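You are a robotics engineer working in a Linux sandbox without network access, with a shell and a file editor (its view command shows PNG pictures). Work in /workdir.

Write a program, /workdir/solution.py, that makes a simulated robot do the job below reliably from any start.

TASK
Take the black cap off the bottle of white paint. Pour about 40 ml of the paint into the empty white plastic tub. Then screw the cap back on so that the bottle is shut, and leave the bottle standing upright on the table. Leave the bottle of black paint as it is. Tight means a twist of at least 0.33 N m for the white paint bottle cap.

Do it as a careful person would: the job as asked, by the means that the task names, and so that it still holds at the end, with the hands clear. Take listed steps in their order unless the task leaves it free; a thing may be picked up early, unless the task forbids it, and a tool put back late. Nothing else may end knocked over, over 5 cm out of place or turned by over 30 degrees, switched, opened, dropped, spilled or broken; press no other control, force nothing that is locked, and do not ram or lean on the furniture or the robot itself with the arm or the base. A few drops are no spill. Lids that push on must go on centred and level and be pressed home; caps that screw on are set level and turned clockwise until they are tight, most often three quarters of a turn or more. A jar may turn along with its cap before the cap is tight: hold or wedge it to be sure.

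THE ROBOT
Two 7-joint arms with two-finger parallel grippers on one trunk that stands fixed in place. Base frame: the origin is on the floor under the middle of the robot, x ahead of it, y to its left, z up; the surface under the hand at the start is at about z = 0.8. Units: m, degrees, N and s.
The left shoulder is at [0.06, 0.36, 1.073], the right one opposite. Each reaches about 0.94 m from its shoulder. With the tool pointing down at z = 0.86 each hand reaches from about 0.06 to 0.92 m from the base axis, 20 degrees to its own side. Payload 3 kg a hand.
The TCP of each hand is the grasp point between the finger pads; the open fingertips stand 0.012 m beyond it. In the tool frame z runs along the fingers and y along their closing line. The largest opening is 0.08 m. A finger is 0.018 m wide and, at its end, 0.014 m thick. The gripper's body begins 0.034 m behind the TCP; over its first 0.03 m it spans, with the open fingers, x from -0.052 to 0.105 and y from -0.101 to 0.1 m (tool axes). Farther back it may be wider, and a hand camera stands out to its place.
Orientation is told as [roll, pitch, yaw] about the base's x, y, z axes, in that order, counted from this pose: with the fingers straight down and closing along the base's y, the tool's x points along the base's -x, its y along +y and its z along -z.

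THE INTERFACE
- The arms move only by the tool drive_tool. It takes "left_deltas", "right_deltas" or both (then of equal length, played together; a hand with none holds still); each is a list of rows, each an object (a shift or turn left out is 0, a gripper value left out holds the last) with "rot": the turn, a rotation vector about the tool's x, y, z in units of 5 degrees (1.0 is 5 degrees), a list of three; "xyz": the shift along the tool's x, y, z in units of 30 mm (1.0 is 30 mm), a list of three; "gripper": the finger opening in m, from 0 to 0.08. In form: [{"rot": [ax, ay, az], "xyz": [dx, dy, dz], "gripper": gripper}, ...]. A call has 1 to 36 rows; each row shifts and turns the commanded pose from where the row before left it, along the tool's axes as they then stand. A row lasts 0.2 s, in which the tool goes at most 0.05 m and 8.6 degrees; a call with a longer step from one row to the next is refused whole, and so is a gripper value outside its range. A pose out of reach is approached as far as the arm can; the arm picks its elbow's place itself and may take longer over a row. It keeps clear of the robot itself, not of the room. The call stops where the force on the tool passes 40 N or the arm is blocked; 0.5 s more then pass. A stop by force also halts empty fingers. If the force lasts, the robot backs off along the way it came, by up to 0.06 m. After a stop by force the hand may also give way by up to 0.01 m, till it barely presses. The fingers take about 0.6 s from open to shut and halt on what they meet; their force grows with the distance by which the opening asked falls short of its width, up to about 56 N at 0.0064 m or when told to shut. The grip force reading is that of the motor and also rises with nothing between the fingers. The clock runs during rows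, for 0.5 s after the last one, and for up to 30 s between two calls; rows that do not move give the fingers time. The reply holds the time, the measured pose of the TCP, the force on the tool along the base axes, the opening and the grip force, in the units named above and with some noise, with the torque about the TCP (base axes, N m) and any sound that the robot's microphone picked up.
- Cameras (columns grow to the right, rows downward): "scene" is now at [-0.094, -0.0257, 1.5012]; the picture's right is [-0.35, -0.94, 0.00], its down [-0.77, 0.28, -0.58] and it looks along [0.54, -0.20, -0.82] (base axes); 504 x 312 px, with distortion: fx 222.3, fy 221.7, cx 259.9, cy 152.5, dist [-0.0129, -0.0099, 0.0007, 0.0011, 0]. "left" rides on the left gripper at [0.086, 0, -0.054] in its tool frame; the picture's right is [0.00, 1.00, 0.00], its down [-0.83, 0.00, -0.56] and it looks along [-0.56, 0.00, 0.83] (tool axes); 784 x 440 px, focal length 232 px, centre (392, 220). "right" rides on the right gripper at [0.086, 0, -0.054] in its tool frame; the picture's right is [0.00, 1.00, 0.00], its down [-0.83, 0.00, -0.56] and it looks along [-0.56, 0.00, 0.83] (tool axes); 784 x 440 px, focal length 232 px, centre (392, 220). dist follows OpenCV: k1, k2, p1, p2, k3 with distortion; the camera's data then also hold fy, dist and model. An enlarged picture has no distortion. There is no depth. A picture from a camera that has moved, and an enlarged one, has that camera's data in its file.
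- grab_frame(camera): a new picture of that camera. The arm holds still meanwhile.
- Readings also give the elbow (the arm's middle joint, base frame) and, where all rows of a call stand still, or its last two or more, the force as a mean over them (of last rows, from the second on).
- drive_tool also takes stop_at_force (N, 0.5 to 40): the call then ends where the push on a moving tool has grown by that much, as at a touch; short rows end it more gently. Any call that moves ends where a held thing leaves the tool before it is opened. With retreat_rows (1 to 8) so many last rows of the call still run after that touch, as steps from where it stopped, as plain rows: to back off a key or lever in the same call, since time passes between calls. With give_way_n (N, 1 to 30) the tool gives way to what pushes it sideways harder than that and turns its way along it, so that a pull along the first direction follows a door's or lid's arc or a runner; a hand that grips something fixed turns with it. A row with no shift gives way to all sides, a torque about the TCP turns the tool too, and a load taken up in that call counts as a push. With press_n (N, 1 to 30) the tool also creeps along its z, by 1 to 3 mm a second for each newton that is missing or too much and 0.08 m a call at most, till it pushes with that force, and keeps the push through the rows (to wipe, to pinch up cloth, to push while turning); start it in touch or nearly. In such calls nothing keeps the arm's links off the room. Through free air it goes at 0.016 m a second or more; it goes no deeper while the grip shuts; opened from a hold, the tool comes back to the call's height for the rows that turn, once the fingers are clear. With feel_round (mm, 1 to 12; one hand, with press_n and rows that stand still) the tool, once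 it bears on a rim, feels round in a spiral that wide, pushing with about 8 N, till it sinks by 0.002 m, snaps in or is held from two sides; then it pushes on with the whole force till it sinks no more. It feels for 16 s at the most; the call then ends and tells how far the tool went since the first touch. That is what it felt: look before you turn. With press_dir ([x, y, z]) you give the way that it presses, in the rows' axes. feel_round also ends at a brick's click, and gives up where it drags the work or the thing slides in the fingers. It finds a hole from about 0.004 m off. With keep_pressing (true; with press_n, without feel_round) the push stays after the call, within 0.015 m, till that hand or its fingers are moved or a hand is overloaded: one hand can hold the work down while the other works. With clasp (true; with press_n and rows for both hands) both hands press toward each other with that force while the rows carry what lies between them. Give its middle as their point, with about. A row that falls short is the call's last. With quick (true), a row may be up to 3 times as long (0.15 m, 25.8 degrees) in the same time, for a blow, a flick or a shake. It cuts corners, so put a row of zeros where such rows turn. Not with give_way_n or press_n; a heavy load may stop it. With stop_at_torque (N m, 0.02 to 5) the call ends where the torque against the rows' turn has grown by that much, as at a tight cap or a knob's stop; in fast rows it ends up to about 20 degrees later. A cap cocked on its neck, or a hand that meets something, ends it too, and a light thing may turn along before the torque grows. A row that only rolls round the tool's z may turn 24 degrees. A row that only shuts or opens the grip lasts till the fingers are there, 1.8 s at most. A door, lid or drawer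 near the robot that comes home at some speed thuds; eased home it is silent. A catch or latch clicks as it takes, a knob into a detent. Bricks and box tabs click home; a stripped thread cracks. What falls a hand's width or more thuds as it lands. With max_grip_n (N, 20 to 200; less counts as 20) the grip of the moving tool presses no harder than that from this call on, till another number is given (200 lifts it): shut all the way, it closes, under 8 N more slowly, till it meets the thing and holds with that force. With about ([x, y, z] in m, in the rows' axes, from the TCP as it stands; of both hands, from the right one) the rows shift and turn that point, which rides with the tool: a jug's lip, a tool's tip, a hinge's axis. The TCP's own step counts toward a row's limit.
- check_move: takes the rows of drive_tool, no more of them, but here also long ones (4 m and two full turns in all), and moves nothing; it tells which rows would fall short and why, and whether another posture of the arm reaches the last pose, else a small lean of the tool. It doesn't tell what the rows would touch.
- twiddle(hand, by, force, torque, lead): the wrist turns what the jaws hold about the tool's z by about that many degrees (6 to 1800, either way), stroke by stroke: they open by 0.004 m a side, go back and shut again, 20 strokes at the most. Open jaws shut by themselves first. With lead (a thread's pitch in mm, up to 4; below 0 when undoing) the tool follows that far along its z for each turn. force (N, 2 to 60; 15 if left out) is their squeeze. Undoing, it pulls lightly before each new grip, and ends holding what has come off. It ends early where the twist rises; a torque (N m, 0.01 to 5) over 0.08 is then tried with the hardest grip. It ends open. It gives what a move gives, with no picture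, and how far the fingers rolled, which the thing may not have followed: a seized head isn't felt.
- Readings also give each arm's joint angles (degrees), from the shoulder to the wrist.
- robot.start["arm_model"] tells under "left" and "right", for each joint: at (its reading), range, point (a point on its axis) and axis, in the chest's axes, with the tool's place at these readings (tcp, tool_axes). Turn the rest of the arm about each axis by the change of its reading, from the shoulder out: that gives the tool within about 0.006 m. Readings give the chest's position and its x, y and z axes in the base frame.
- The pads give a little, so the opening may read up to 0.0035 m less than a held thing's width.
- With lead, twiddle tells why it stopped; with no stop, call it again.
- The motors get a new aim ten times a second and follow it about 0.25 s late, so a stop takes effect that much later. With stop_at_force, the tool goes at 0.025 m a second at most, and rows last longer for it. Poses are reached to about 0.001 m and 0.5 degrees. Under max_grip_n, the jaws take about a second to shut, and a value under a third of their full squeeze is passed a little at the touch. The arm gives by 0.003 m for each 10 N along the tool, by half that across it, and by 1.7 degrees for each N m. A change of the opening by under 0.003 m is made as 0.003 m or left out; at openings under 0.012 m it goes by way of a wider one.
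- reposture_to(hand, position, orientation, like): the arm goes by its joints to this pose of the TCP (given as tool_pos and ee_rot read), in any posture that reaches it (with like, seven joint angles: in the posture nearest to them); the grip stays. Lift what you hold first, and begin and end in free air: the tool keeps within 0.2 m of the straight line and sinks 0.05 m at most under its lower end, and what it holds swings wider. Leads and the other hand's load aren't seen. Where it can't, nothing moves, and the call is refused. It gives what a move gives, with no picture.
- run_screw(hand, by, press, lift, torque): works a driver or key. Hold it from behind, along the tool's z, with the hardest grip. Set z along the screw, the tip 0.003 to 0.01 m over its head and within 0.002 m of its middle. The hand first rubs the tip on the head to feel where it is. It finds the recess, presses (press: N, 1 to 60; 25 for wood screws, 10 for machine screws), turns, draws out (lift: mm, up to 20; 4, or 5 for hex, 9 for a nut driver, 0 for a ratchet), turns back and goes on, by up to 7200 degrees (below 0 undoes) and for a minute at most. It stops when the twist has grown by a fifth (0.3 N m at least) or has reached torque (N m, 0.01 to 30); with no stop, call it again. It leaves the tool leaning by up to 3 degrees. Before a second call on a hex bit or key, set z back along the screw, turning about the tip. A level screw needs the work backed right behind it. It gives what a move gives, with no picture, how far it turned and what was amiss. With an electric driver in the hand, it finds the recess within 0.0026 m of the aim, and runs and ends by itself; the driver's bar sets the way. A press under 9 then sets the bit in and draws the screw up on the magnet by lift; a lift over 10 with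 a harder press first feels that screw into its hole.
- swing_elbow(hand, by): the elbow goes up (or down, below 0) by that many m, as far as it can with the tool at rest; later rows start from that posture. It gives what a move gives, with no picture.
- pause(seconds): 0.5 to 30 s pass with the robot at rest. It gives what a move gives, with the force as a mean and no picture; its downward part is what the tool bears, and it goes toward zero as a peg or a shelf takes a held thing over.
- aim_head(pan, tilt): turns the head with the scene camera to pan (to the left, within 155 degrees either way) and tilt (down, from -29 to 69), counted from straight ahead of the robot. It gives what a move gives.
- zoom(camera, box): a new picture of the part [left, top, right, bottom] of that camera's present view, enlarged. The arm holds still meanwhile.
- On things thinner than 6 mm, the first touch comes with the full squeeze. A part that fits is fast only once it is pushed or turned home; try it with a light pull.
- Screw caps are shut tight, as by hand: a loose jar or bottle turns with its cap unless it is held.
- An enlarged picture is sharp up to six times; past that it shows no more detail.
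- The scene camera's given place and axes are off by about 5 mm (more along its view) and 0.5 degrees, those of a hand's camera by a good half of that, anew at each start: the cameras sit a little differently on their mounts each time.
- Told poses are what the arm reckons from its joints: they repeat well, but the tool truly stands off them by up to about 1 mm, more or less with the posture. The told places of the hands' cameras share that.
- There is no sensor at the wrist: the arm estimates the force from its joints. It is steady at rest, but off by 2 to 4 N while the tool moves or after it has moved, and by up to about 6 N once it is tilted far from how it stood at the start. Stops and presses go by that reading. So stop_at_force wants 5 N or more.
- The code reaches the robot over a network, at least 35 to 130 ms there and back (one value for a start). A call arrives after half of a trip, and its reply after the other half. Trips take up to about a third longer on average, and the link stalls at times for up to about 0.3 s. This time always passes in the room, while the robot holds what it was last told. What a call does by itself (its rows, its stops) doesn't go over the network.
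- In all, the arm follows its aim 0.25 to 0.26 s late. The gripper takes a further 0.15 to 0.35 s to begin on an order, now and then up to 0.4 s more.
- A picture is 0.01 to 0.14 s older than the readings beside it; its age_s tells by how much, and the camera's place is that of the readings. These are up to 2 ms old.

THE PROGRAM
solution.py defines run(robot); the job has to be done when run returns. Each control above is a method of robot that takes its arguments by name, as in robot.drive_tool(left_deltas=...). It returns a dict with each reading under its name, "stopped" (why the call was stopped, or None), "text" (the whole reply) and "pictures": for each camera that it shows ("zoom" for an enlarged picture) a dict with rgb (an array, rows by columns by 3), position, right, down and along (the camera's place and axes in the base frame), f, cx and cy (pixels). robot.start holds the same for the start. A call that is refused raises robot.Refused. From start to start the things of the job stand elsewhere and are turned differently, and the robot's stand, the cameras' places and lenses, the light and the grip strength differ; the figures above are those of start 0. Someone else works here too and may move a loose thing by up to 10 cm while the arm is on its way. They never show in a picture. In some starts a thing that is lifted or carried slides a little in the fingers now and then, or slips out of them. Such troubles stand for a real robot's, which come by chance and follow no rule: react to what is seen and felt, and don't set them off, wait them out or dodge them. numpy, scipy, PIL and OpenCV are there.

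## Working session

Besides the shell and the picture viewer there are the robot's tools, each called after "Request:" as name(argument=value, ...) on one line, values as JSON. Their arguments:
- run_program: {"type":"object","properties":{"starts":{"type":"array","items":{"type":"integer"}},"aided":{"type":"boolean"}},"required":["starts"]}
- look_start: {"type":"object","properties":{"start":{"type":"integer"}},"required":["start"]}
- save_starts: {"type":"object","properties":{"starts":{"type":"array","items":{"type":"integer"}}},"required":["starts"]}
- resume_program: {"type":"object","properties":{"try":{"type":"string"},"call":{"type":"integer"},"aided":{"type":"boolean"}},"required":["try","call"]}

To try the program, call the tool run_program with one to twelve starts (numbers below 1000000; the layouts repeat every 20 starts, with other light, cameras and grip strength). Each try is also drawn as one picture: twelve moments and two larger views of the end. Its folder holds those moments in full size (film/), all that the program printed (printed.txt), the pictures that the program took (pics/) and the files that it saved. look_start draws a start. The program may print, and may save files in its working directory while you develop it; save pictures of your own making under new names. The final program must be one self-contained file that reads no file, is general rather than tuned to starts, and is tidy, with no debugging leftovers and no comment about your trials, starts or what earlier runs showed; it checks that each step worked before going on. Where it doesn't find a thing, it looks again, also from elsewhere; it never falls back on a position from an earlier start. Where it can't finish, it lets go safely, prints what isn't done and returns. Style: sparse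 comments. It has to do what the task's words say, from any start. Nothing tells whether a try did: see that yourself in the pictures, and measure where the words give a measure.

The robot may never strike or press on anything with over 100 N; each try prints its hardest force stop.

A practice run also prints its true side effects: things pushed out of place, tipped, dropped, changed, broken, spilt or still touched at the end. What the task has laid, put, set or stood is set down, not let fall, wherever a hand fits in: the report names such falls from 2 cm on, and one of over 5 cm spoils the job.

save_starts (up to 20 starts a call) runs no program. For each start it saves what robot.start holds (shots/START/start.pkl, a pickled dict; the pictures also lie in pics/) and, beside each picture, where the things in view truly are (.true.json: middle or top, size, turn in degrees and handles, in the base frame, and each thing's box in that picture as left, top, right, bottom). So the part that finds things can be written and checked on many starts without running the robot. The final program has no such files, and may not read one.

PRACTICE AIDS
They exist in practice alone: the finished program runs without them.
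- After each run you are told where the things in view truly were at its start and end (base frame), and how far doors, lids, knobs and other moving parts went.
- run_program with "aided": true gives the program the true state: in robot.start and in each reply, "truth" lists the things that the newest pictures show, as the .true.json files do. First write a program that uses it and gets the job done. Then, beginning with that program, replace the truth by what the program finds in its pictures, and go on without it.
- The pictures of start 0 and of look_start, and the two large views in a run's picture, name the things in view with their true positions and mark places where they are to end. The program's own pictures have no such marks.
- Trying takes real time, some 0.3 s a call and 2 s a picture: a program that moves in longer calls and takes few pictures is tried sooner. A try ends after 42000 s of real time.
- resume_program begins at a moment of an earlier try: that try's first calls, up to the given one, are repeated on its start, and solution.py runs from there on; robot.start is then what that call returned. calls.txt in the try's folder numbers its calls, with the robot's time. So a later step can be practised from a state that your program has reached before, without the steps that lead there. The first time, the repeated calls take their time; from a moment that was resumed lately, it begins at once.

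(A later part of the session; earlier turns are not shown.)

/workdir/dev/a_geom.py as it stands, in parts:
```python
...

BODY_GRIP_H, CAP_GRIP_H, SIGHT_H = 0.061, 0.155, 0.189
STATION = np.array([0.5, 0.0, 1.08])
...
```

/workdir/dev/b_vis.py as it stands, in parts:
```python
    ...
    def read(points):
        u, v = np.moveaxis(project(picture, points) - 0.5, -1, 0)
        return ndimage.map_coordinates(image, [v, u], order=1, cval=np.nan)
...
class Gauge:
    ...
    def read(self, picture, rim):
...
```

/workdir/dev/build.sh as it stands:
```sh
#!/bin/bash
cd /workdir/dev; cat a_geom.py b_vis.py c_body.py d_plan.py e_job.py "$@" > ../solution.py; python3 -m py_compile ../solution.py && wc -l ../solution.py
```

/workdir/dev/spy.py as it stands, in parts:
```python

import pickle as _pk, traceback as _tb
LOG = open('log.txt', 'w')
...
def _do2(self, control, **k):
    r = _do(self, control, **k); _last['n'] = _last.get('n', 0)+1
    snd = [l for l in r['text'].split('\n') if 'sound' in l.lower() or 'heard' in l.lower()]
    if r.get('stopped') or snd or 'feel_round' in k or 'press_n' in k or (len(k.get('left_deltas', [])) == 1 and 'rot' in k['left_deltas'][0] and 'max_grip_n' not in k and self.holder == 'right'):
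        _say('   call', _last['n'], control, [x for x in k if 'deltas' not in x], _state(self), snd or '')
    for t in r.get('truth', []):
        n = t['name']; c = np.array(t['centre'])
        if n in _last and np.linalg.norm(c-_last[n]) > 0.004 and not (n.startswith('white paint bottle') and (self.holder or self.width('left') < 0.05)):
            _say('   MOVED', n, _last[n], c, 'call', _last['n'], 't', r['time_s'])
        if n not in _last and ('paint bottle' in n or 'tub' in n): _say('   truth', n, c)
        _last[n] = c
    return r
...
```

```bash
cd /workdir; wc -l dev/*.py | head -8; wc -l solution.py; cut -c1-250 runs/016_start0/log.txt; echo; cut -c1-250 runs/016_start9/log.txt
```

```text
  128 dev/a_geom.py
  131 dev/b_vis.py
   25 dev/b_vis0.py
   81 dev/base.py
  119 dev/c_body.py
   73 dev/d_plan.py
   28 dev/e1.py
   40 dev/e10.py
821 solution.py
   truth white paint bottle [0.521 0.023 0.878]
   truth used mixing tub [ 0.668 -0.184  0.854]
   truth black paint bottle [ 0.579 -0.338  0.878]
   truth white paint bottle cap [0.521 0.023 0.951]
   truth black paint bottle cap [ 0.579 -0.338  0.951]
grip (left 0.08) -> 0.0799 | t 6.7 w 0.0799 0.0799 L [ 646.8  174.9 1144.7] yaw 0 F [-2.1, 2.8, 1.3] Tz 0.0 0.13 
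   search (white_bottle_score ({} {}) ()) -> ([520.  28.   0.] 0.9145)
   fit_ring ({} [520.  28. 939.] 0.025) -> ([521.6  26.3 939. ] 0.8617)
   fit_ring ({} [521.6  26.3 939. ] 0.02) -> ([520.1  26.1 939. ] 0.7766)
   fit_ring ({} [521.6  26.3 939. ] 0.02) -> ([521.9  20.  939. ] 0.8138)
   fit_ring ({} [521.9  20.  939. ] 0.012) -> ([523.7  19.8 939. ] 0.6474)
grip (left 0 35) -> 0.0295 | t 25.5 w 0.0295 0.0799 tle/l [ 0  0 77] t0 y-103 cap/l [0 0 3] t0 y-103 L [520.9  23.1 954.9] yaw -180 F [-2.5, -0.2, 0.7] Tz 0.07 0.31 
lift_by_cap ([521.6  26.3 939. ]) -> True | t 29.8 w 0.0295 0.0799 tle/l [ 0  0 77] t0 y-103 cap/l [0 0 4] t0 y-103 L [ 520.8   24.6 1169.9] yaw -180 F [-3.6, 0.0, -2.1] Tz -0.09 0.28 
pick_up () -> None | t 29.8 w 0.0295 0.0799 tle/l [ 0  0 77] t0 y-103 cap/l [0 0 4] t0 y-103 L [ 520.8   24.6 1169.9] yaw -180 F [-3.6, 0.0, -2.1] Tz -0.09 0.28 
grip (right 0 45) -> 0.0504 | t 40.2 w 0.0295 0.0504 tle/r [-17  -1   0] t0 y-103 cap/l [1 0 3] t0 y-103 L [5.0040e+02 1.0000e-01 1.1743e+03] yaw -180 F [-0.3, 0.0, -1.1] Tz -0.01 0.15 
grip (right 0) -> 0.05 | t 41.5 w 0.0295 0.05 tle/r [-17  -1   0] t0 y-103 cap/l [1 0 3] t0 y-103 L [5.0040e+02 1.0000e-01 1.1743e+03] yaw -180 F [-0.2, 0.1, -0.9] Tz -0.02 0.15 
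grip (left 0.06) -> 0.0598 | t 42.6 w 0.0598 0.05 tle/r [-18  -1   0] t0 y-103 L [5.0050e+02 1.0000e-01 1.1744e+03] yaw -180 F [-0.2, -0.1, 1.7] Tz 0.0 0.19 
hand_over () -> None | t 42.6 w 0.0598 0.05 tle/r [-18  -1   0] t0 y-103 L [5.0050e+02 1.0000e-01 1.1744e+03] yaw -180 F [-0.2, -0.1, 1.7] Tz 0.0 0.19 
grip (left 0.06) -> 0.0598 | t 43.4 w 0.0598 0.05 tle/r [-18  -1   0] t0 y-103 L [5.0040e+02 1.0000e-01 1.1742e+03] yaw -180 F [-0.3, -0.1, 1.7] Tz 0.0 0.2 
   call 34 drive_tool [] t 46.1 w 0.0598 0.05 tle/r [-18   0   0] t0 y-103 L [4.9970e+02 3.0000e-01 1.2076e+03] yaw -50 F [-3.5, -1.2, 3.4] Tz 0.2 0.18  
   fit_ring ({} [ 500.    0. 1158.] 0.02) -> ([ 502.4    2.9 1158. ] 0.7611)
   call 37 drive_tool [] t 49.3 w 0.0598 0.05 tle/r [-18  -1   0] t0 y-103 L [ 5.0000e+02 -6.0000e-01  1.2079e+03] yaw -230 F [-3.4, 0.7, 0.8] Tz 0.05 0.23  
   fit_ring ({} [ 500.    0. 1158.] 0.02) -> ([ 499.1   -2.7 1158. ] 0.8201)
locate_ring (-230) -> None | t 49.3 w 0.0598 0.05 tle/r [-18  -1   0] t0 y-103 L [ 5.0000e+02 -6.0000e-01  1.2079e+03] yaw -230 F [-3.4, 0.7, 0.8] Tz 0.05 0.23 
   call 39 drive_tool [] t 50.2 w 0.0598 0.05 tle/r [-17   0   0] t0 y-103 L [5.0000e+02 7.0000e-01 1.1741e+03] yaw -230 F [-2.7, 1.1, 2.7] Tz 0.2 0.25  
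   call 40 drive_tool [] t 50.9 w 0.0598 0.05 tle/r [-17   0   0] t0 y-103 L [ 5.0120e+02 -1.0000e-01  1.1739e+03] yaw -230 F [-2.4, 1.4, 2.8] Tz 0.16 0.28  
grip (left 0) -> 0.0306 | t 52.6 w 0.0306 0.05 tle/r [-17   0   0] t0 y-103 cap/l [-2  0  2] t0 y-103 L [ 5.0090e+02 -3.0000e-01  1.1728e+03] yaw -230 F [-2.9, 0.2, 0.7] Tz 0.0 0.39 
comes_off () -> True | t 63.0 w 0.0306 0.05 tle/r [-17   0   1] t0 y-103 cap/l [-1  0  2] t0 y-163 L [5.0140e+02 4.0000e-01 1.1959e+03] yaw 70 F [-2.2, 0.0, 0.7] Tz -0.03 0.24 
   call 45 drive_tool [] t 63.9 w 0.0306 0.05 tle/r [-17   0   1] t0 y-103 cap/l [-2  0  3] t0 y-163 L [ 5.0040e+02 -4.0000e-01  1.2177e+03] yaw 70 F [-2.3, 1.1, 2.1] Tz 0.09 0.27  
uncap () -> None | t 63.9 w 0.0306 0.05 tle/r [-17   0   1] t0 y-103 cap/l [-2  0  3] t0 y-163 L [ 5.0040e+02 -4.0000e-01  1.2177e+03] yaw 70 F [-2.3, 1.1, 2.1] Tz 0.09 0.27 
   search (tub_score ({} {}) ()) -> ([ 668. -180.    0.] 0.4536)
   search (black_bottle_score ({} {})) -> ([ 580. -336.    0.] 0.9222)
   plan_heading ({} [ 668. -180.    0.] ([ 580. -336.    0.]) <>) -> 90
   MOVED upturned paper cup [0.822 0.064 0.839] [ 0.84  -0.487  0.839] call 53 t 80.8
   MOVED upturned paper cup [ 0.84  -0.487  0.839] [0.822 0.064 0.839] call 54 t 83.5
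   MOVED upturned paper cup [0.822 0.064 0.839] [ 0.84  -0.487  0.839] call 55 t 86.5
   MOVED upturned paper cup [ 0.84  -0.487  0.839] [0.822 0.064 0.839] call 55 t 86.5
dose RAISED KeyError('time_s') t 86.5 w 0.0306 0.05 tle/r [-17   0   0] t35 y-106 cap/l [-1  0  2] t34 y-165 L [ 605.2  -38.5 1092.2] yaw 62 F [-1.2, 0.9, 2.4] Tz 0.23 0.23 
   MOVED upturned paper cup [0.822 0.064 0.839] [ 0.84  -0.487  0.839] call 57 t 89.7
   MOVED upturned paper cup [ 0.84  -0.487  0.839] [0.822 0.064 0.839] call 57 t 89.7
   MOVED upturned paper cup [0.822 0.064 0.839] [ 0.84  -0.487  0.839] call 58 t 92.4
pour RAISED KeyError('time_s') t 92.4 w 0.0306 0.05 tle/r [-18   0   0] t0 y-103 cap/l [-1  0  2] t0 y127 L [ 500.7  200.9 1330. ] yaw 0 F [-1.6, -0.3, 3.4] Tz 0.03 0.08 

   truth white paint bottle [ 0.452 -0.117  0.878]
   truth used mixing tub [ 0.542 -0.315  0.854]
   truth black paint bottle [ 0.562 -0.676  0.878]
   truth white paint bottle cap [ 0.452 -0.117  0.951]
   truth black paint bottle cap [ 0.562 -0.676  0.951]
grip (left 0.08) -> 0.08 | t 6.4 w 0.08 0.08 L [ 485.6   17.1 1219.5] yaw 0 F [0.7, -0.2, 0.0] Tz 0.03 -0.22 
   search (white_bottle_score ({} {}) ()) -> ([ 456. -116.    0.] 0.9666)
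   fit_ring ({} [ 456. -116.  939.] 0.025) -> ([ 456.1 -115.5  939. ] 0.8437)
   fit_ring ({} [ 456.1 -115.5  939. ] 0.02) -> ([ 454.4 -115.6  939. ] 0.7637)
   fit_ring ({} [ 456.1 -115.5  939. ] 0.02) -> ([ 452.7 -118.2  939. ] 0.7838)
   fit_ring ({} [ 452.7 -118.2  939. ] 0.012) -> ([ 454.1 -118.3  939. ] 0.6345)
grip (left 0 35) -> 0.0298 | t 26.1 w 0.0298 0.08 tle/l [-2  0 77] t0 y-45 cap/l [-2  0  3] t0 y-45 L [ 453.6 -116.6  954.7] yaw -180 F [1.1, 0.3, 1.6] Tz 0.04 -0.1 
lift_by_cap ([ 456.1 -115.5  939. ]) -> True | t 30.5 w 0.0298 0.08 tle/l [-1  0 77] t0 y-45 cap/l [-1  0  4] t0 y-45 L [ 453.3 -117.5 1169.7] yaw -180 F [-0.4, 0.6, -1.7] Tz -0.06 -0.08 
pick_up () -> None | t 30.5 w 0.0298 0.08 tle/l [-1  0 77] t0 y-45 cap/l [-1  0  4] t0 y-45 L [ 453.3 -117.5 1169.7] yaw -180 F [-0.4, 0.6, -1.7] Tz -0.06 -0.08 
grip (right 0 45) -> 0.0483 | t 42.8 w 0.0298 0.0483 tle/r [-18   1  -1] t0 y-45 cap/l [-2  0  4] t0 y-45 L [ 5.0110e+02 -1.0000e-01  1.1736e+03] yaw -180 F [0.6, -0.4, -1.5] Tz -0.02 -0.19 
grip (right 0) -> 0.0482 | t 43.6 w 0.0298 0.0482 tle/r [-17   1  -1] t0 y-45 cap/l [-2  0  3] t0 y-45 L [ 5.0090e+02 -1.0000e-01  1.1743e+03] yaw -180 F [0.7, -0.3, 0.2] Tz -0.04 -0.15 
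grip (left 0.06) -> 0.0598 | t 44.8 w 0.0598 0.0482 tle/r [-17   0  -1] t0 y-45 L [ 501.     0.  1173.3] yaw -180 F [0.0, -0.1, 0.2] Tz -0.01 -0.11 
hand_over () -> None | t 44.8 w 0.0598 0.0482 tle/r [-17   0  -1] t0 y-45 L [ 501.     0.  1173.3] yaw -180 F [0.0, -0.1, 0.2] Tz -0.01 -0.11 
grip (left 0.06) -> 0.0598 | t 45.6 w 0.0598 0.0482 tle/r [-17   0  -1] t0 y-45 L [ 501.     0.  1173.4] yaw -180 F [0.1, -0.2, 0.2] Tz -0.02 -0.1 
   call 35 drive_tool [] t 48.4 w 0.0598 0.0482 tle/r [-17   0  -1] t0 y-45 L [4.9960e+02 8.0000e-01 1.2079e+03] yaw -50 F [-0.6, 0.4, 0.4] Tz -0.02 -0.15  
   fit_ring ({} [ 500.    0. 1158.] 0.02) -> ([ 5.032e+02 -3.000e-01  1.158e+03] 0.6457)
   call 38 drive_tool [] t 51.7 w 0.0598 0.0482 tle/r [-17   0  -1] t0 y-45 L [ 4.9940e+02 -4.0000e-01  1.2079e+03] yaw -230 F [-0.5, -0.3, 0.0] Tz -0.06 -0.14  
   fit_ring ({} [ 500.    0. 1158.] 0.02) -> ([4.981e+02 3.000e-01 1.158e+03] 0.7376)
locate_ring (-230) -> None | t 51.7 w 0.0598 0.0482 tle/r [-17   1  -1] t0 y-45 L [ 4.9940e+02 -4.0000e-01  1.2079e+03] yaw -230 F [-0.5, -0.3, 0.0] Tz -0.06 -0.14 
   call 40 drive_tool [] t 52.6 w 0.0598 0.0482 tle/r [-17   1  -1] t0 y-45 L [5.0090e+02 7.0000e-01 1.1762e+03] yaw -230 F [-0.7, -0.1, 1.3] Tz 0.07 -0.14  
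   call 41 drive_tool [] t 53.4 w 0.0598 0.0482 tle/r [-17   1  -1] t0 y-45 L [ 5.0050e+02 -8.0000e-01  1.1751e+03] yaw -230 F [-0.7, -0.1, 0.1] Tz 0.1 -0.11  
   call 42 drive_tool [] t 54.2 w 0.0598 0.0482 tle/r [-17   0  -1] t0 y-45 L [5.008e+02 5.000e-01 1.175e+03] yaw -230 F [0.0, -1.0, -0.1] Tz 0.06 -0.11  
grip (left 0) -> 0.0294 | t 56.0 w 0.0294 0.0482 tle/r [-17   0   0] t0 y-45 cap/l [0 1 5] t0 y-45 L [5.0050e+02 4.0000e-01 1.1751e+03] yaw -230 F [-0.7, -0.7, 0.6] Tz 0.07 -0.26 
comes_off () -> True | t 66.5 w 0.0294 0.0482 tle/r [-17   0   0] t0 y-45 cap/l [1 0 5] t0 y-106 L [5.0060e+02 4.0000e-01 1.1979e+03] yaw 70 F [1.1, -1.0, -1.1] Tz -0.09 -0.14 
   call 47 drive_tool [] t 67.3 w 0.0294 0.0482 tle/r [-17   0   0] t0 y-45 cap/l [1 1 4] t0 y-106 L [5.0080e+02 6.0000e-01 1.2195e+03] yaw 70 F [-0.1, -0.3, -1.0] Tz -0.15 -0.14  
uncap () -> None | t 67.3 w 0.0294 0.0482 tle/r [-17   0   0] t0 y-45 cap/l [1 1 4] t0 y-106 L [5.0080e+02 6.0000e-01 1.2195e+03] yaw 70 F [-0.1, -0.3, -1.0] Tz -0.15 -0.14 
   search (tub_score ({} {}) ()) -> ([ 544. -312.    0.] 0.958)
   search (black_bottle_score ({} {})) -> ([ 728. -360.    0.] 0.3693)
   plan_heading ({} [ 544. -312.    0.] () <>) -> 90
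   MOVED upturned paper cup [ 0.772 -0.036  0.839] [ 0.79  -0.586  0.839] call 55 t 83.6
   MOVED upturned paper cup [ 0.79  -0.586  0.839] [ 0.772 -0.036  0.839] call 56 t 86.4
   MOVED upturned paper cup [ 0.772 -0.036  0.839] [ 0.79  -0.586  0.839] call 57 t 89.6
   MOVED upturned paper cup [ 0.79  -0.586  0.839] [ 0.772 -0.036  0.839] call 57 t 89.6
dose RAISED KeyError('time_s') t 89.6 w 0.0294 0.0482 tle/r [-17   0  -1] t35 y-39 cap/l [1 1 5] t33 y-126 L [ 513.9 -159.7 1091.2] yaw 50 F [-0.4, 1.4, 0.8] Tz -0.06 -0.04 
   MOVED upturned paper cup [ 0.772 -0.036  0.839] [ 0.79  -0.586  0.839] call 59 t 92.9
   MOVED upturned paper cup [ 0.79  -0.586  0.839] [ 0.772 -0.036  0.839] call 59 t 92.9
   MOVED upturned paper cup [ 0.772 -0.036  0.839] [ 0.79  -0.586  0.839] call 60 t 95.7
pour RAISED KeyError('time_s') t 95.7 w 0.0294 0.0482 tle/r [-17   1  -1] t0 y-45 cap/l [ 0 -1  4] t0 y-175 L [ 500.1  200.9 1329.1] yaw 0 F [0.5, -0.6, 0.0] Tz -0.01 -0.17 
```

```bash
cd /workdir; python3 - <<'E'
p='dev/spy.py'; s=open(p).read()
s=s.replace("""        n = t['name']; c = np.array(t['centre'])
""","""        n = t['name']; c = np.array(t['centre'])
        if 'cup' in n: continue
""").replace("'t', r['time_s'])\n        if n not","'t', self.now['time_s'])\n        if n not")
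s=s.replace("import pickle as _pk, traceback as _tb","np.set_printoptions(suppress=True)")
s=s.replace("""or (len(k.get('left_deltas', [])) == 1 and 'rot' in k['left_deltas'][0] and 'max_grip_n' not in k and self.holder == 'right')""","""or (len(k.get('left_deltas', [])) == 1 and k['left_deltas'][0].get('rot', [1])[:2] == [0, 0])""")
open(p,'w').write(s)
p='dev/a_geom.py'; s=open(p).read()
s=s.replace('0.061, 0.155, 0.189','0.061, 0.156, 0.189')
open(p,'w').write(s)
E
dev/build.sh spy.py
```

```text
822 ../solution.py
```

Request:
run_program(starts=[0,9], aided=true)

```text
start 0: the program ran to its end; ended at 242 s after 163 calls; force stops 0; side effects: none; picture: runs/017_start0/film.png
truly, at the start (base frame, m): white paint bottle middle [0.521, 0.023, 0.878], turned -103.0 degrees; used mixing tub middle [0.668, -0.184, 0.854], turned 22.0 degrees; black paint bottle middle [0.579, -0.338, 0.878], turned 132.0 degrees; white paint bottle cap middle [0.521, 0.023, 0.951], turned -103.0 degrees; black paint bottle cap middle [0.579, -0.338, 0.951], turned 132.0 degrees; foam brush middle [0.725, 0.124, 0.809], turned -130.0 degrees; foam brush head middle [0.785, 0.194, 0.811]; upturned paper cup middle [0.822, 0.064, 0.839], turned 87.0 degrees; empty paper cup middle [0.69, 0.4, 0.839], turned -90.0 degrees
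truly, at the end (base frame, m): white paint bottle middle [0.525, 0.022, 0.878], turned -105.0 degrees; used mixing tub middle [0.668, -0.184, 0.854], turned 22.0 degrees; black paint bottle middle [0.579, -0.338, 0.878], turned 132.0 degrees; white paint bottle cap middle [0.525, 0.022, 0.952], turned -72.0 degrees; black paint bottle cap middle [0.579, -0.338, 0.951], turned 132.0 degrees; foam brush middle [0.725, 0.124, 0.809], turned -130.0 degrees; upturned paper cup middle [0.822, 0.064, 0.839], turned 87.0 degrees
Poured about 36 ml.

start 9: the program ran to its end; ended at 296 s after 201 calls; force stops 0; side effects: none; picture: runs/017_start9/film.png
truly, at the start (base frame, m): white paint bottle middle [0.452, -0.117, 0.878], turned -44.0 degrees; used mixing tub middle [0.542, -0.315, 0.854], turned -172.0 degrees; black paint bottle middle [0.562, -0.676, 0.878], turned 14.0 degrees; white paint bottle cap middle [0.452, -0.117, 0.951], turned -45.0 degrees; black paint bottle cap middle [0.562, -0.676, 0.951], turned 14.0 degrees
truly, at the end (base frame, m): white paint bottle middle [0.452, -0.12, 0.878], turned -46.0 degrees; used mixing tub middle [0.542, -0.315, 0.854], turned -172.0 degrees; black paint bottle middle [0.562, -0.676, 0.878], turned 14.0 degrees; white paint bottle cap middle [0.452, -0.12, 0.951], turned -17.0 degrees; black paint bottle cap middle [0.562, -0.676, 0.951], turned 14.0 degrees; foam brush middle [0.675, 0.024, 0.809], turned -130.0 degrees; upturned paper cup middle [0.772, -0.036, 0.839], turned 87.0 degrees
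Poured about 42 ml.
```

```bash
cd /workdir; sed -n '/^uncap/,$p' runs/017_start0/log.txt | cut -c1-230
```

```text
uncap () -> None | t 63.9 w 0.0292 0.0486 tle/r [-17   0  -1] t0 y-103 cap/l [0 0 5] t1 y-164 L [ 500.    -0.1 1218.3] yaw 70 F [-2.2, 1.1, 2.5] Tz 0.02 0.34 
   search (tub_score ({} {}) ()) -> ([ 664. -180.    0.] 0.4495)
   search (black_bottle_score ({} {})) -> ([ 580. -336.    0.] 0.9197)
   plan_heading ({} [ 664. -180.    0.] ([ 580. -336.    0.]) <>) -> 90
   measure True call 58 ml 0.0 tilt 49.8 model 251 rim ([ 663.6 -180.9  908. ] 0.5085) floor 4.2 t 88.1 w 0.0292 0.0486 tle/r [-17  -1   0] t50 y-111 cap/l [0 0 5] t34 y-165
   measure True call 61 ml 0.0 tilt 55.1 model 247 rim ([ 664.5 -182.8  908. ] 0.5085) floor 4.2 t 91.8 w 0.0292 0.0486 tle/r [-17   0  -1] t56 y-113 cap/l [0 0 5] t34 y-165
   measure True call 64 ml 0.0 tilt 60.0 model 240 rim ([ 663.6 -180.9  908. ] 0.5048) floor 4.2 t 95.5 w 0.0292 0.0486 tle/r [-17  -1   0] t61 y-116 cap/l [0 0 5] t34 y-165
   measure True call 67 ml 0.0 tilt 65.0 model 231 rim ([ 663.6 -180.9  908. ] 0.5044) floor 4.2 t 99.1 w 0.0292 0.0486 tle/r [-17  -1  -1] t66 y-120 cap/l [0 0 5] t34 y-165
   measure True call 70 ml 0.0 tilt 68.2 model 223 rim ([ 663.6 -180.9  908. ] 0.506) floor 4.2 t 102.8 w 0.0292 0.0486 tle/r [-17   0   0] t69 y-123 cap/l [0 0 5] t34 y-165
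   measure True call 73 ml 0.0 tilt 70.9 model 214 rim ([ 663.1 -182.4  908. ] 0.5059) floor 4.2 t 106.4 w 0.0292 0.0486 tle/r [-17   0  -1] t71 y-127 cap/l [0 0 5] t34 y-165
   measure True call 76 ml 0.0 tilt 72.9 model 205 rim ([ 664.6 -182.8  908. ] 0.5106) floor 4.2 t 110.1 w 0.0292 0.0486 tle/r [-17  -1  -1] t73 y-131 cap/l [0 0 5] t34 y-165
   measure True call 79 ml 0.0 tilt 74.5 model 196 rim ([ 664.5 -182.8  908. ] 0.5112) floor 4.2 t 113.8 w 0.0292 0.0486 tle/r [-17   0  -1] t75 y-134 cap/l [0 0 5] t34 y-165
   measure True call 82 ml 0.0 tilt 75.6 model 189 rim ([ 664.7 -182.6  908. ] 0.519) floor 4.2 t 117.5 w 0.0292 0.0486 tle/r [-17   0  -1] t76 y-136 cap/l [0 0 5] t34 y-165
   measure True call 85 ml 3.2 tilt 76.6 model 182 rim ([ 663.6 -180.9  908. ] 0.5269) floor 4.2 t 121.2 w 0.0292 0.0486 tle/r [-17   0   0] t77 y-137 cap/l [0 0 5] t34 y-165
   measure True call 88 ml 10.4 tilt 77.4 model 175 rim ([ 663.6 -180.9  908. ] 0.5227) floor 4.2 t 124.8 w 0.0292 0.0486 tle/r [-17   0  -1] t78 y-139 cap/l [0 0 5] t34 y-165
   measure True call 91 ml 14.9 tilt 77.4 model 175 rim ([ 663.4 -182.6  908. ] 0.5186) floor 4.2 t 128.5 w 0.0292 0.0486 tle/r [-17   0  -1] t78 y-139 cap/l [0 0 5] t34 y-165
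   measure True call 94 ml 16.6 tilt 78.1 model 169 rim ([ 663.6 -180.9  908. ] 0.525) floor 4.2 t 132.2 w 0.0292 0.0486 tle/r [-17   0  -1] t79 y-141 cap/l [0 0 5] t34 y-165
   measure True call 97 ml 18.3 tilt 78.6 model 164 rim ([ 664.7 -183.   908. ] 0.5333) floor 4.2 t 135.8 w 0.0292 0.0486 tle/r [-17   0  -1] t79 y-142 cap/l [0 0 5] t34 y-165
   measure True call 100 ml 20.1 tilt 79.0 model 160 rim ([ 663.6 -180.8  908. ] 0.5228) floor 4.2 t 139.5 w 0.0292 0.0486 tle/r [-17   0  -1] t80 y-143 cap/l [0 0 5] t34 y-165
   measure True call 103 ml 25.4 tilt 79.0 model 160 rim ([ 664.8 -182.6  908. ] 0.5255) floor 4.2 t 143.1 w 0.0292 0.0486 tle/r [-17   0  -1] t80 y-143 cap/l [0 0 5] t34 y-165
   measure True call 106 ml 27.5 tilt 79.0 model 160 rim ([ 664.9 -182.6  908. ] 0.5225) floor 4.2 t 146.8 w 0.0292 0.0486 tle/r [-17   0  -1] t80 y-143 cap/l [0 0 5] t34 y-165
   measure True call 109 ml 30.8 tilt 79.4 model 156 rim ([ 664.8 -182.6  908. ] 0.5255) floor 4.2 t 150.5 w 0.0292 0.0486 tle/r [-17   0  -1] t80 y-145 cap/l [0 0 5] t34 y-165
   measure True call 112 ml 30.2 tilt 79.4 model 156 rim ([ 664.8 -182.6  908. ] 0.5226) floor 4.2 t 154.1 w 0.0292 0.0486 tle/r [-17   0  -1] t80 y-145 cap/l [0 0 5] t34 y-165
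   measure True call 115 ml 30.2 tilt 79.4 model 156 rim ([ 663.6 -180.8  908. ] 0.5242) floor 4.2 t 157.8 w 0.0292 0.0486 tle/r [-17   0  -1] t80 y-145 cap/l [0 0 5] t34 y-165
   measure True call 118 ml 30.8 tilt 79.4 model 156 rim ([ 664.8 -182.6  908. ] 0.5239) floor 4.2 t 161.4 w 0.0292 0.0486 tle/r [-17   0  -1] t80 y-145 cap/l [0 0 5] t34 y-165
   measure True call 121 ml 30.8 tilt 79.9 model 152 rim ([ 664.6 -182.9  908. ] 0.5148) floor 4.2 t 165.1 w 0.0292 0.0486 tle/r [-17   0  -1] t80 y-146 cap/l [0 0 5] t34 y-165
   measure True call 124 ml 36.7 tilt 79.9 model 152 rim ([ 664.8 -182.6  908. ] 0.5196) floor 4.2 t 168.8 w 0.0292 0.0486 tle/r [-17   0  -1] t80 y-146 cap/l [0 0 5] t34 y-165
   measure True call 127 ml 36.2 tilt 73.7 model 201 rim ([ 664.6 -182.8  908. ] 0.5005) floor 4.2 t 173.4 w 0.0292 0.0486 tle/r [-17  -1  -1] t74 y-132 cap/l [0 0 5] t34 y-165
dose (90) -> True | t 178.2 w 0.0292 0.0486 tle/r [-18   0  -1] t35 y-107 cap/l [0 0 5] t34 y-165 L [ 601.8  -38.4 1092.3] yaw 62 F [-2.7, -0.8, 1.9] Tz 0.33 0.27 
pour () -> None | t 184.2 w 0.0292 0.0486 tle/r [-17   0  -1] t1 y-104 cap/l [0 0 5] t0 y127 L [ 499.7  200.2 1330.3] yaw 0 F [-0.9, 1.4, 1.6] Tz 0.19 0.26 
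   call 132 drive_tool [] t 184.9 w 0.0292 0.0486 tle/r [-18   0  -1] t1 y-104 cap/l [0 0 5] t1 y127 L [ 499.7  200.1 1330.3] yaw 0 F [-1.0, 1.3, 1.5] Tz 0.2 0.23  
   fit_ring ({} [ 499.8   -0.2 1158.6] 0.02) -> ([ 502.4   -0.4 1158.6] 0.5407)
   fit_ring ({} [ 499.8   -0.2 1158.6] 0.02) -> ([ 497.     0.4 1158.6] 0.6956)
locate_ring (70) -> None | t 195.7 w 0.0292 0.0486 tle/r [-18   0   0] t1 y-104 cap/l [0 0 5] t0 y-163 L [ 500.    -0.  1208.3] yaw 70 F [-2.0, 2.1, 1.8] Tz 0.03 0.26 
   call 144 drive_tool ['stop_at_force'] t 202.0 w 0.0292 0.0486 tle/r [-18   0   0] t1 y-104 cap/l [0 0 5] t1 y-163 L [ 500.3   -0.2 1177.3] yaw 70 F [-2.4, 1.6, 0.8] Tz 0.15 0.28 stopped in row 17 (left hand): the force on the t
   call 145 drive_tool ['press_n', 'stop_at_torque'] t 209.7 w 0.0292 0.0486 tle/r [-17  -1  -1] t1 y-104 cap/l [0 0 5] t0 y16 L [ 499.9   -0.3 1174.9] yaw -110 F [-2.9, -1.8, 4.2] Tz -0.04 0.23  
   call 146 drive_tool ['press_n', 'stop_at_torque'] t 214.9 w 0.0292 0.0486 tle/r [-18  -1  -1] t1 y-104 cap/l [1 0 5] t1 y-62 L [ 500.1    0.  1174.4] yaw -188 F [-2.0, 0.8, 3.3] Tz -0.29 0.56 stopped in row 17 (left hand): the 
   call 147 drive_tool [] t 215.8 w 0.0292 0.0486 tle/r [-17  -1  -1] t1 y-105 cap/l [1 0 5] t1 y-65 L [ 500.3    0.1 1174.8] yaw -191 F [-0.5, 0.6, 4.3] Tz 0.48 -0.16  
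   call 148 drive_tool [] t 216.6 w 0.0292 0.0486 tle/r [-17  -1  -1] t1 y-105 cap/l [1 0 5] t1 y-69 L [ 500.5    0.3 1174. ] yaw -196 F [-1.8, 1.4, 2.9] Tz 0.57 -0.3  
   call 149 drive_tool [] t 217.3 w 0.0292 0.0486 tle/r [-18  -1   0] t1 y-105 cap/l [1 0 5] t0 y-73 L [ 500.3    0.1 1174.4] yaw -200 F [-2.4, 0.2, 2.7] Tz 0.68 -0.21  
screw_home (-0.28) -> True | t 217.3 w 0.0292 0.0486 tle/r [-18  -1   0] t1 y-105 cap/l [1 0 5] t0 y-73 L [ 500.3    0.1 1174.4] yaw -200 F [-2.4, 0.2, 2.7] Tz 0.68 -0.21 
recap () -> None | t 217.3 w 0.0292 0.0486 tle/r [-18  -1   0] t1 y-105 cap/l [1 0 5] t0 y-73 L [ 500.3    0.1 1174.4] yaw -200 F [-2.4, 0.2, 2.7] Tz 0.68 -0.21 
grip (left 0.06) -> 0.0605 | t 218.5 w 0.0605 0.0486 tle/r [-18  -1  -1] t0 y-105 L [ 500.5    0.2 1174.2] yaw -200 F [-1.8, 0.7, 1.4] Tz 0.15 0.29 
grip (left 0 35) -> 0.0295 | t 223.5 w 0.0295 0.0486 tle/r [-18  -1   0] t1 y-105 cap/l [1 0 7] t1 y-72 L [ 499.7   -0.1 1175.7] yaw -180 F [-3.0, 2.7, 1.5] Tz 0.03 0.36 
grip (right 0.08) -> 0.0796 | t 224.9 w 0.0295 0.0796 tle/l [ 2  0 80] t0 y-105 cap/l [1 0 6] t0 y-72 L [ 499.6   -0.1 1174.9] yaw -180 F [-2.6, 2.5, 1.2] Tz 0.03 0.39 
   call 159 drive_tool ['stop_at_force'] t 236.1 w 0.0295 0.0796 tle/l [ 2  1 80] t1 y-105 cap/l [1 0 6] t1 y-72 L [522.2  22.9 958.2] yaw -180 F [-2.0, 0.3, 2.3] Tz 0.26 0.18 stopped in row 14 (left hand): the force on the tool c
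grip (left 0.06) -> 0.0598 | t 238.1 w 0.0598 0.0796 L [521.8  23.3 957. ] yaw -180 F [-1.3, -0.1, 2.1] Tz 0.27 0.14 
stand ([521.1  22.9 939. ] 0.156) -> None | t 239.6 w 0.0598 0.0796 L [521.4  23.6 989.8] yaw -180 F [-1.4, -0.4, 1.1] Tz -0.23 0.16 
   fit_ring ({} [521.1  22.9 939. ] 0.02) -> ([525.2  18.4 939. ] 0.8212)
put_back () -> None | t 241.8 w 0.0598 0.0796 L [ 520.4   21.4 1149.5] yaw -180 F [-1.5, 0.8, 1.3] Tz -0.01 0.12 
```

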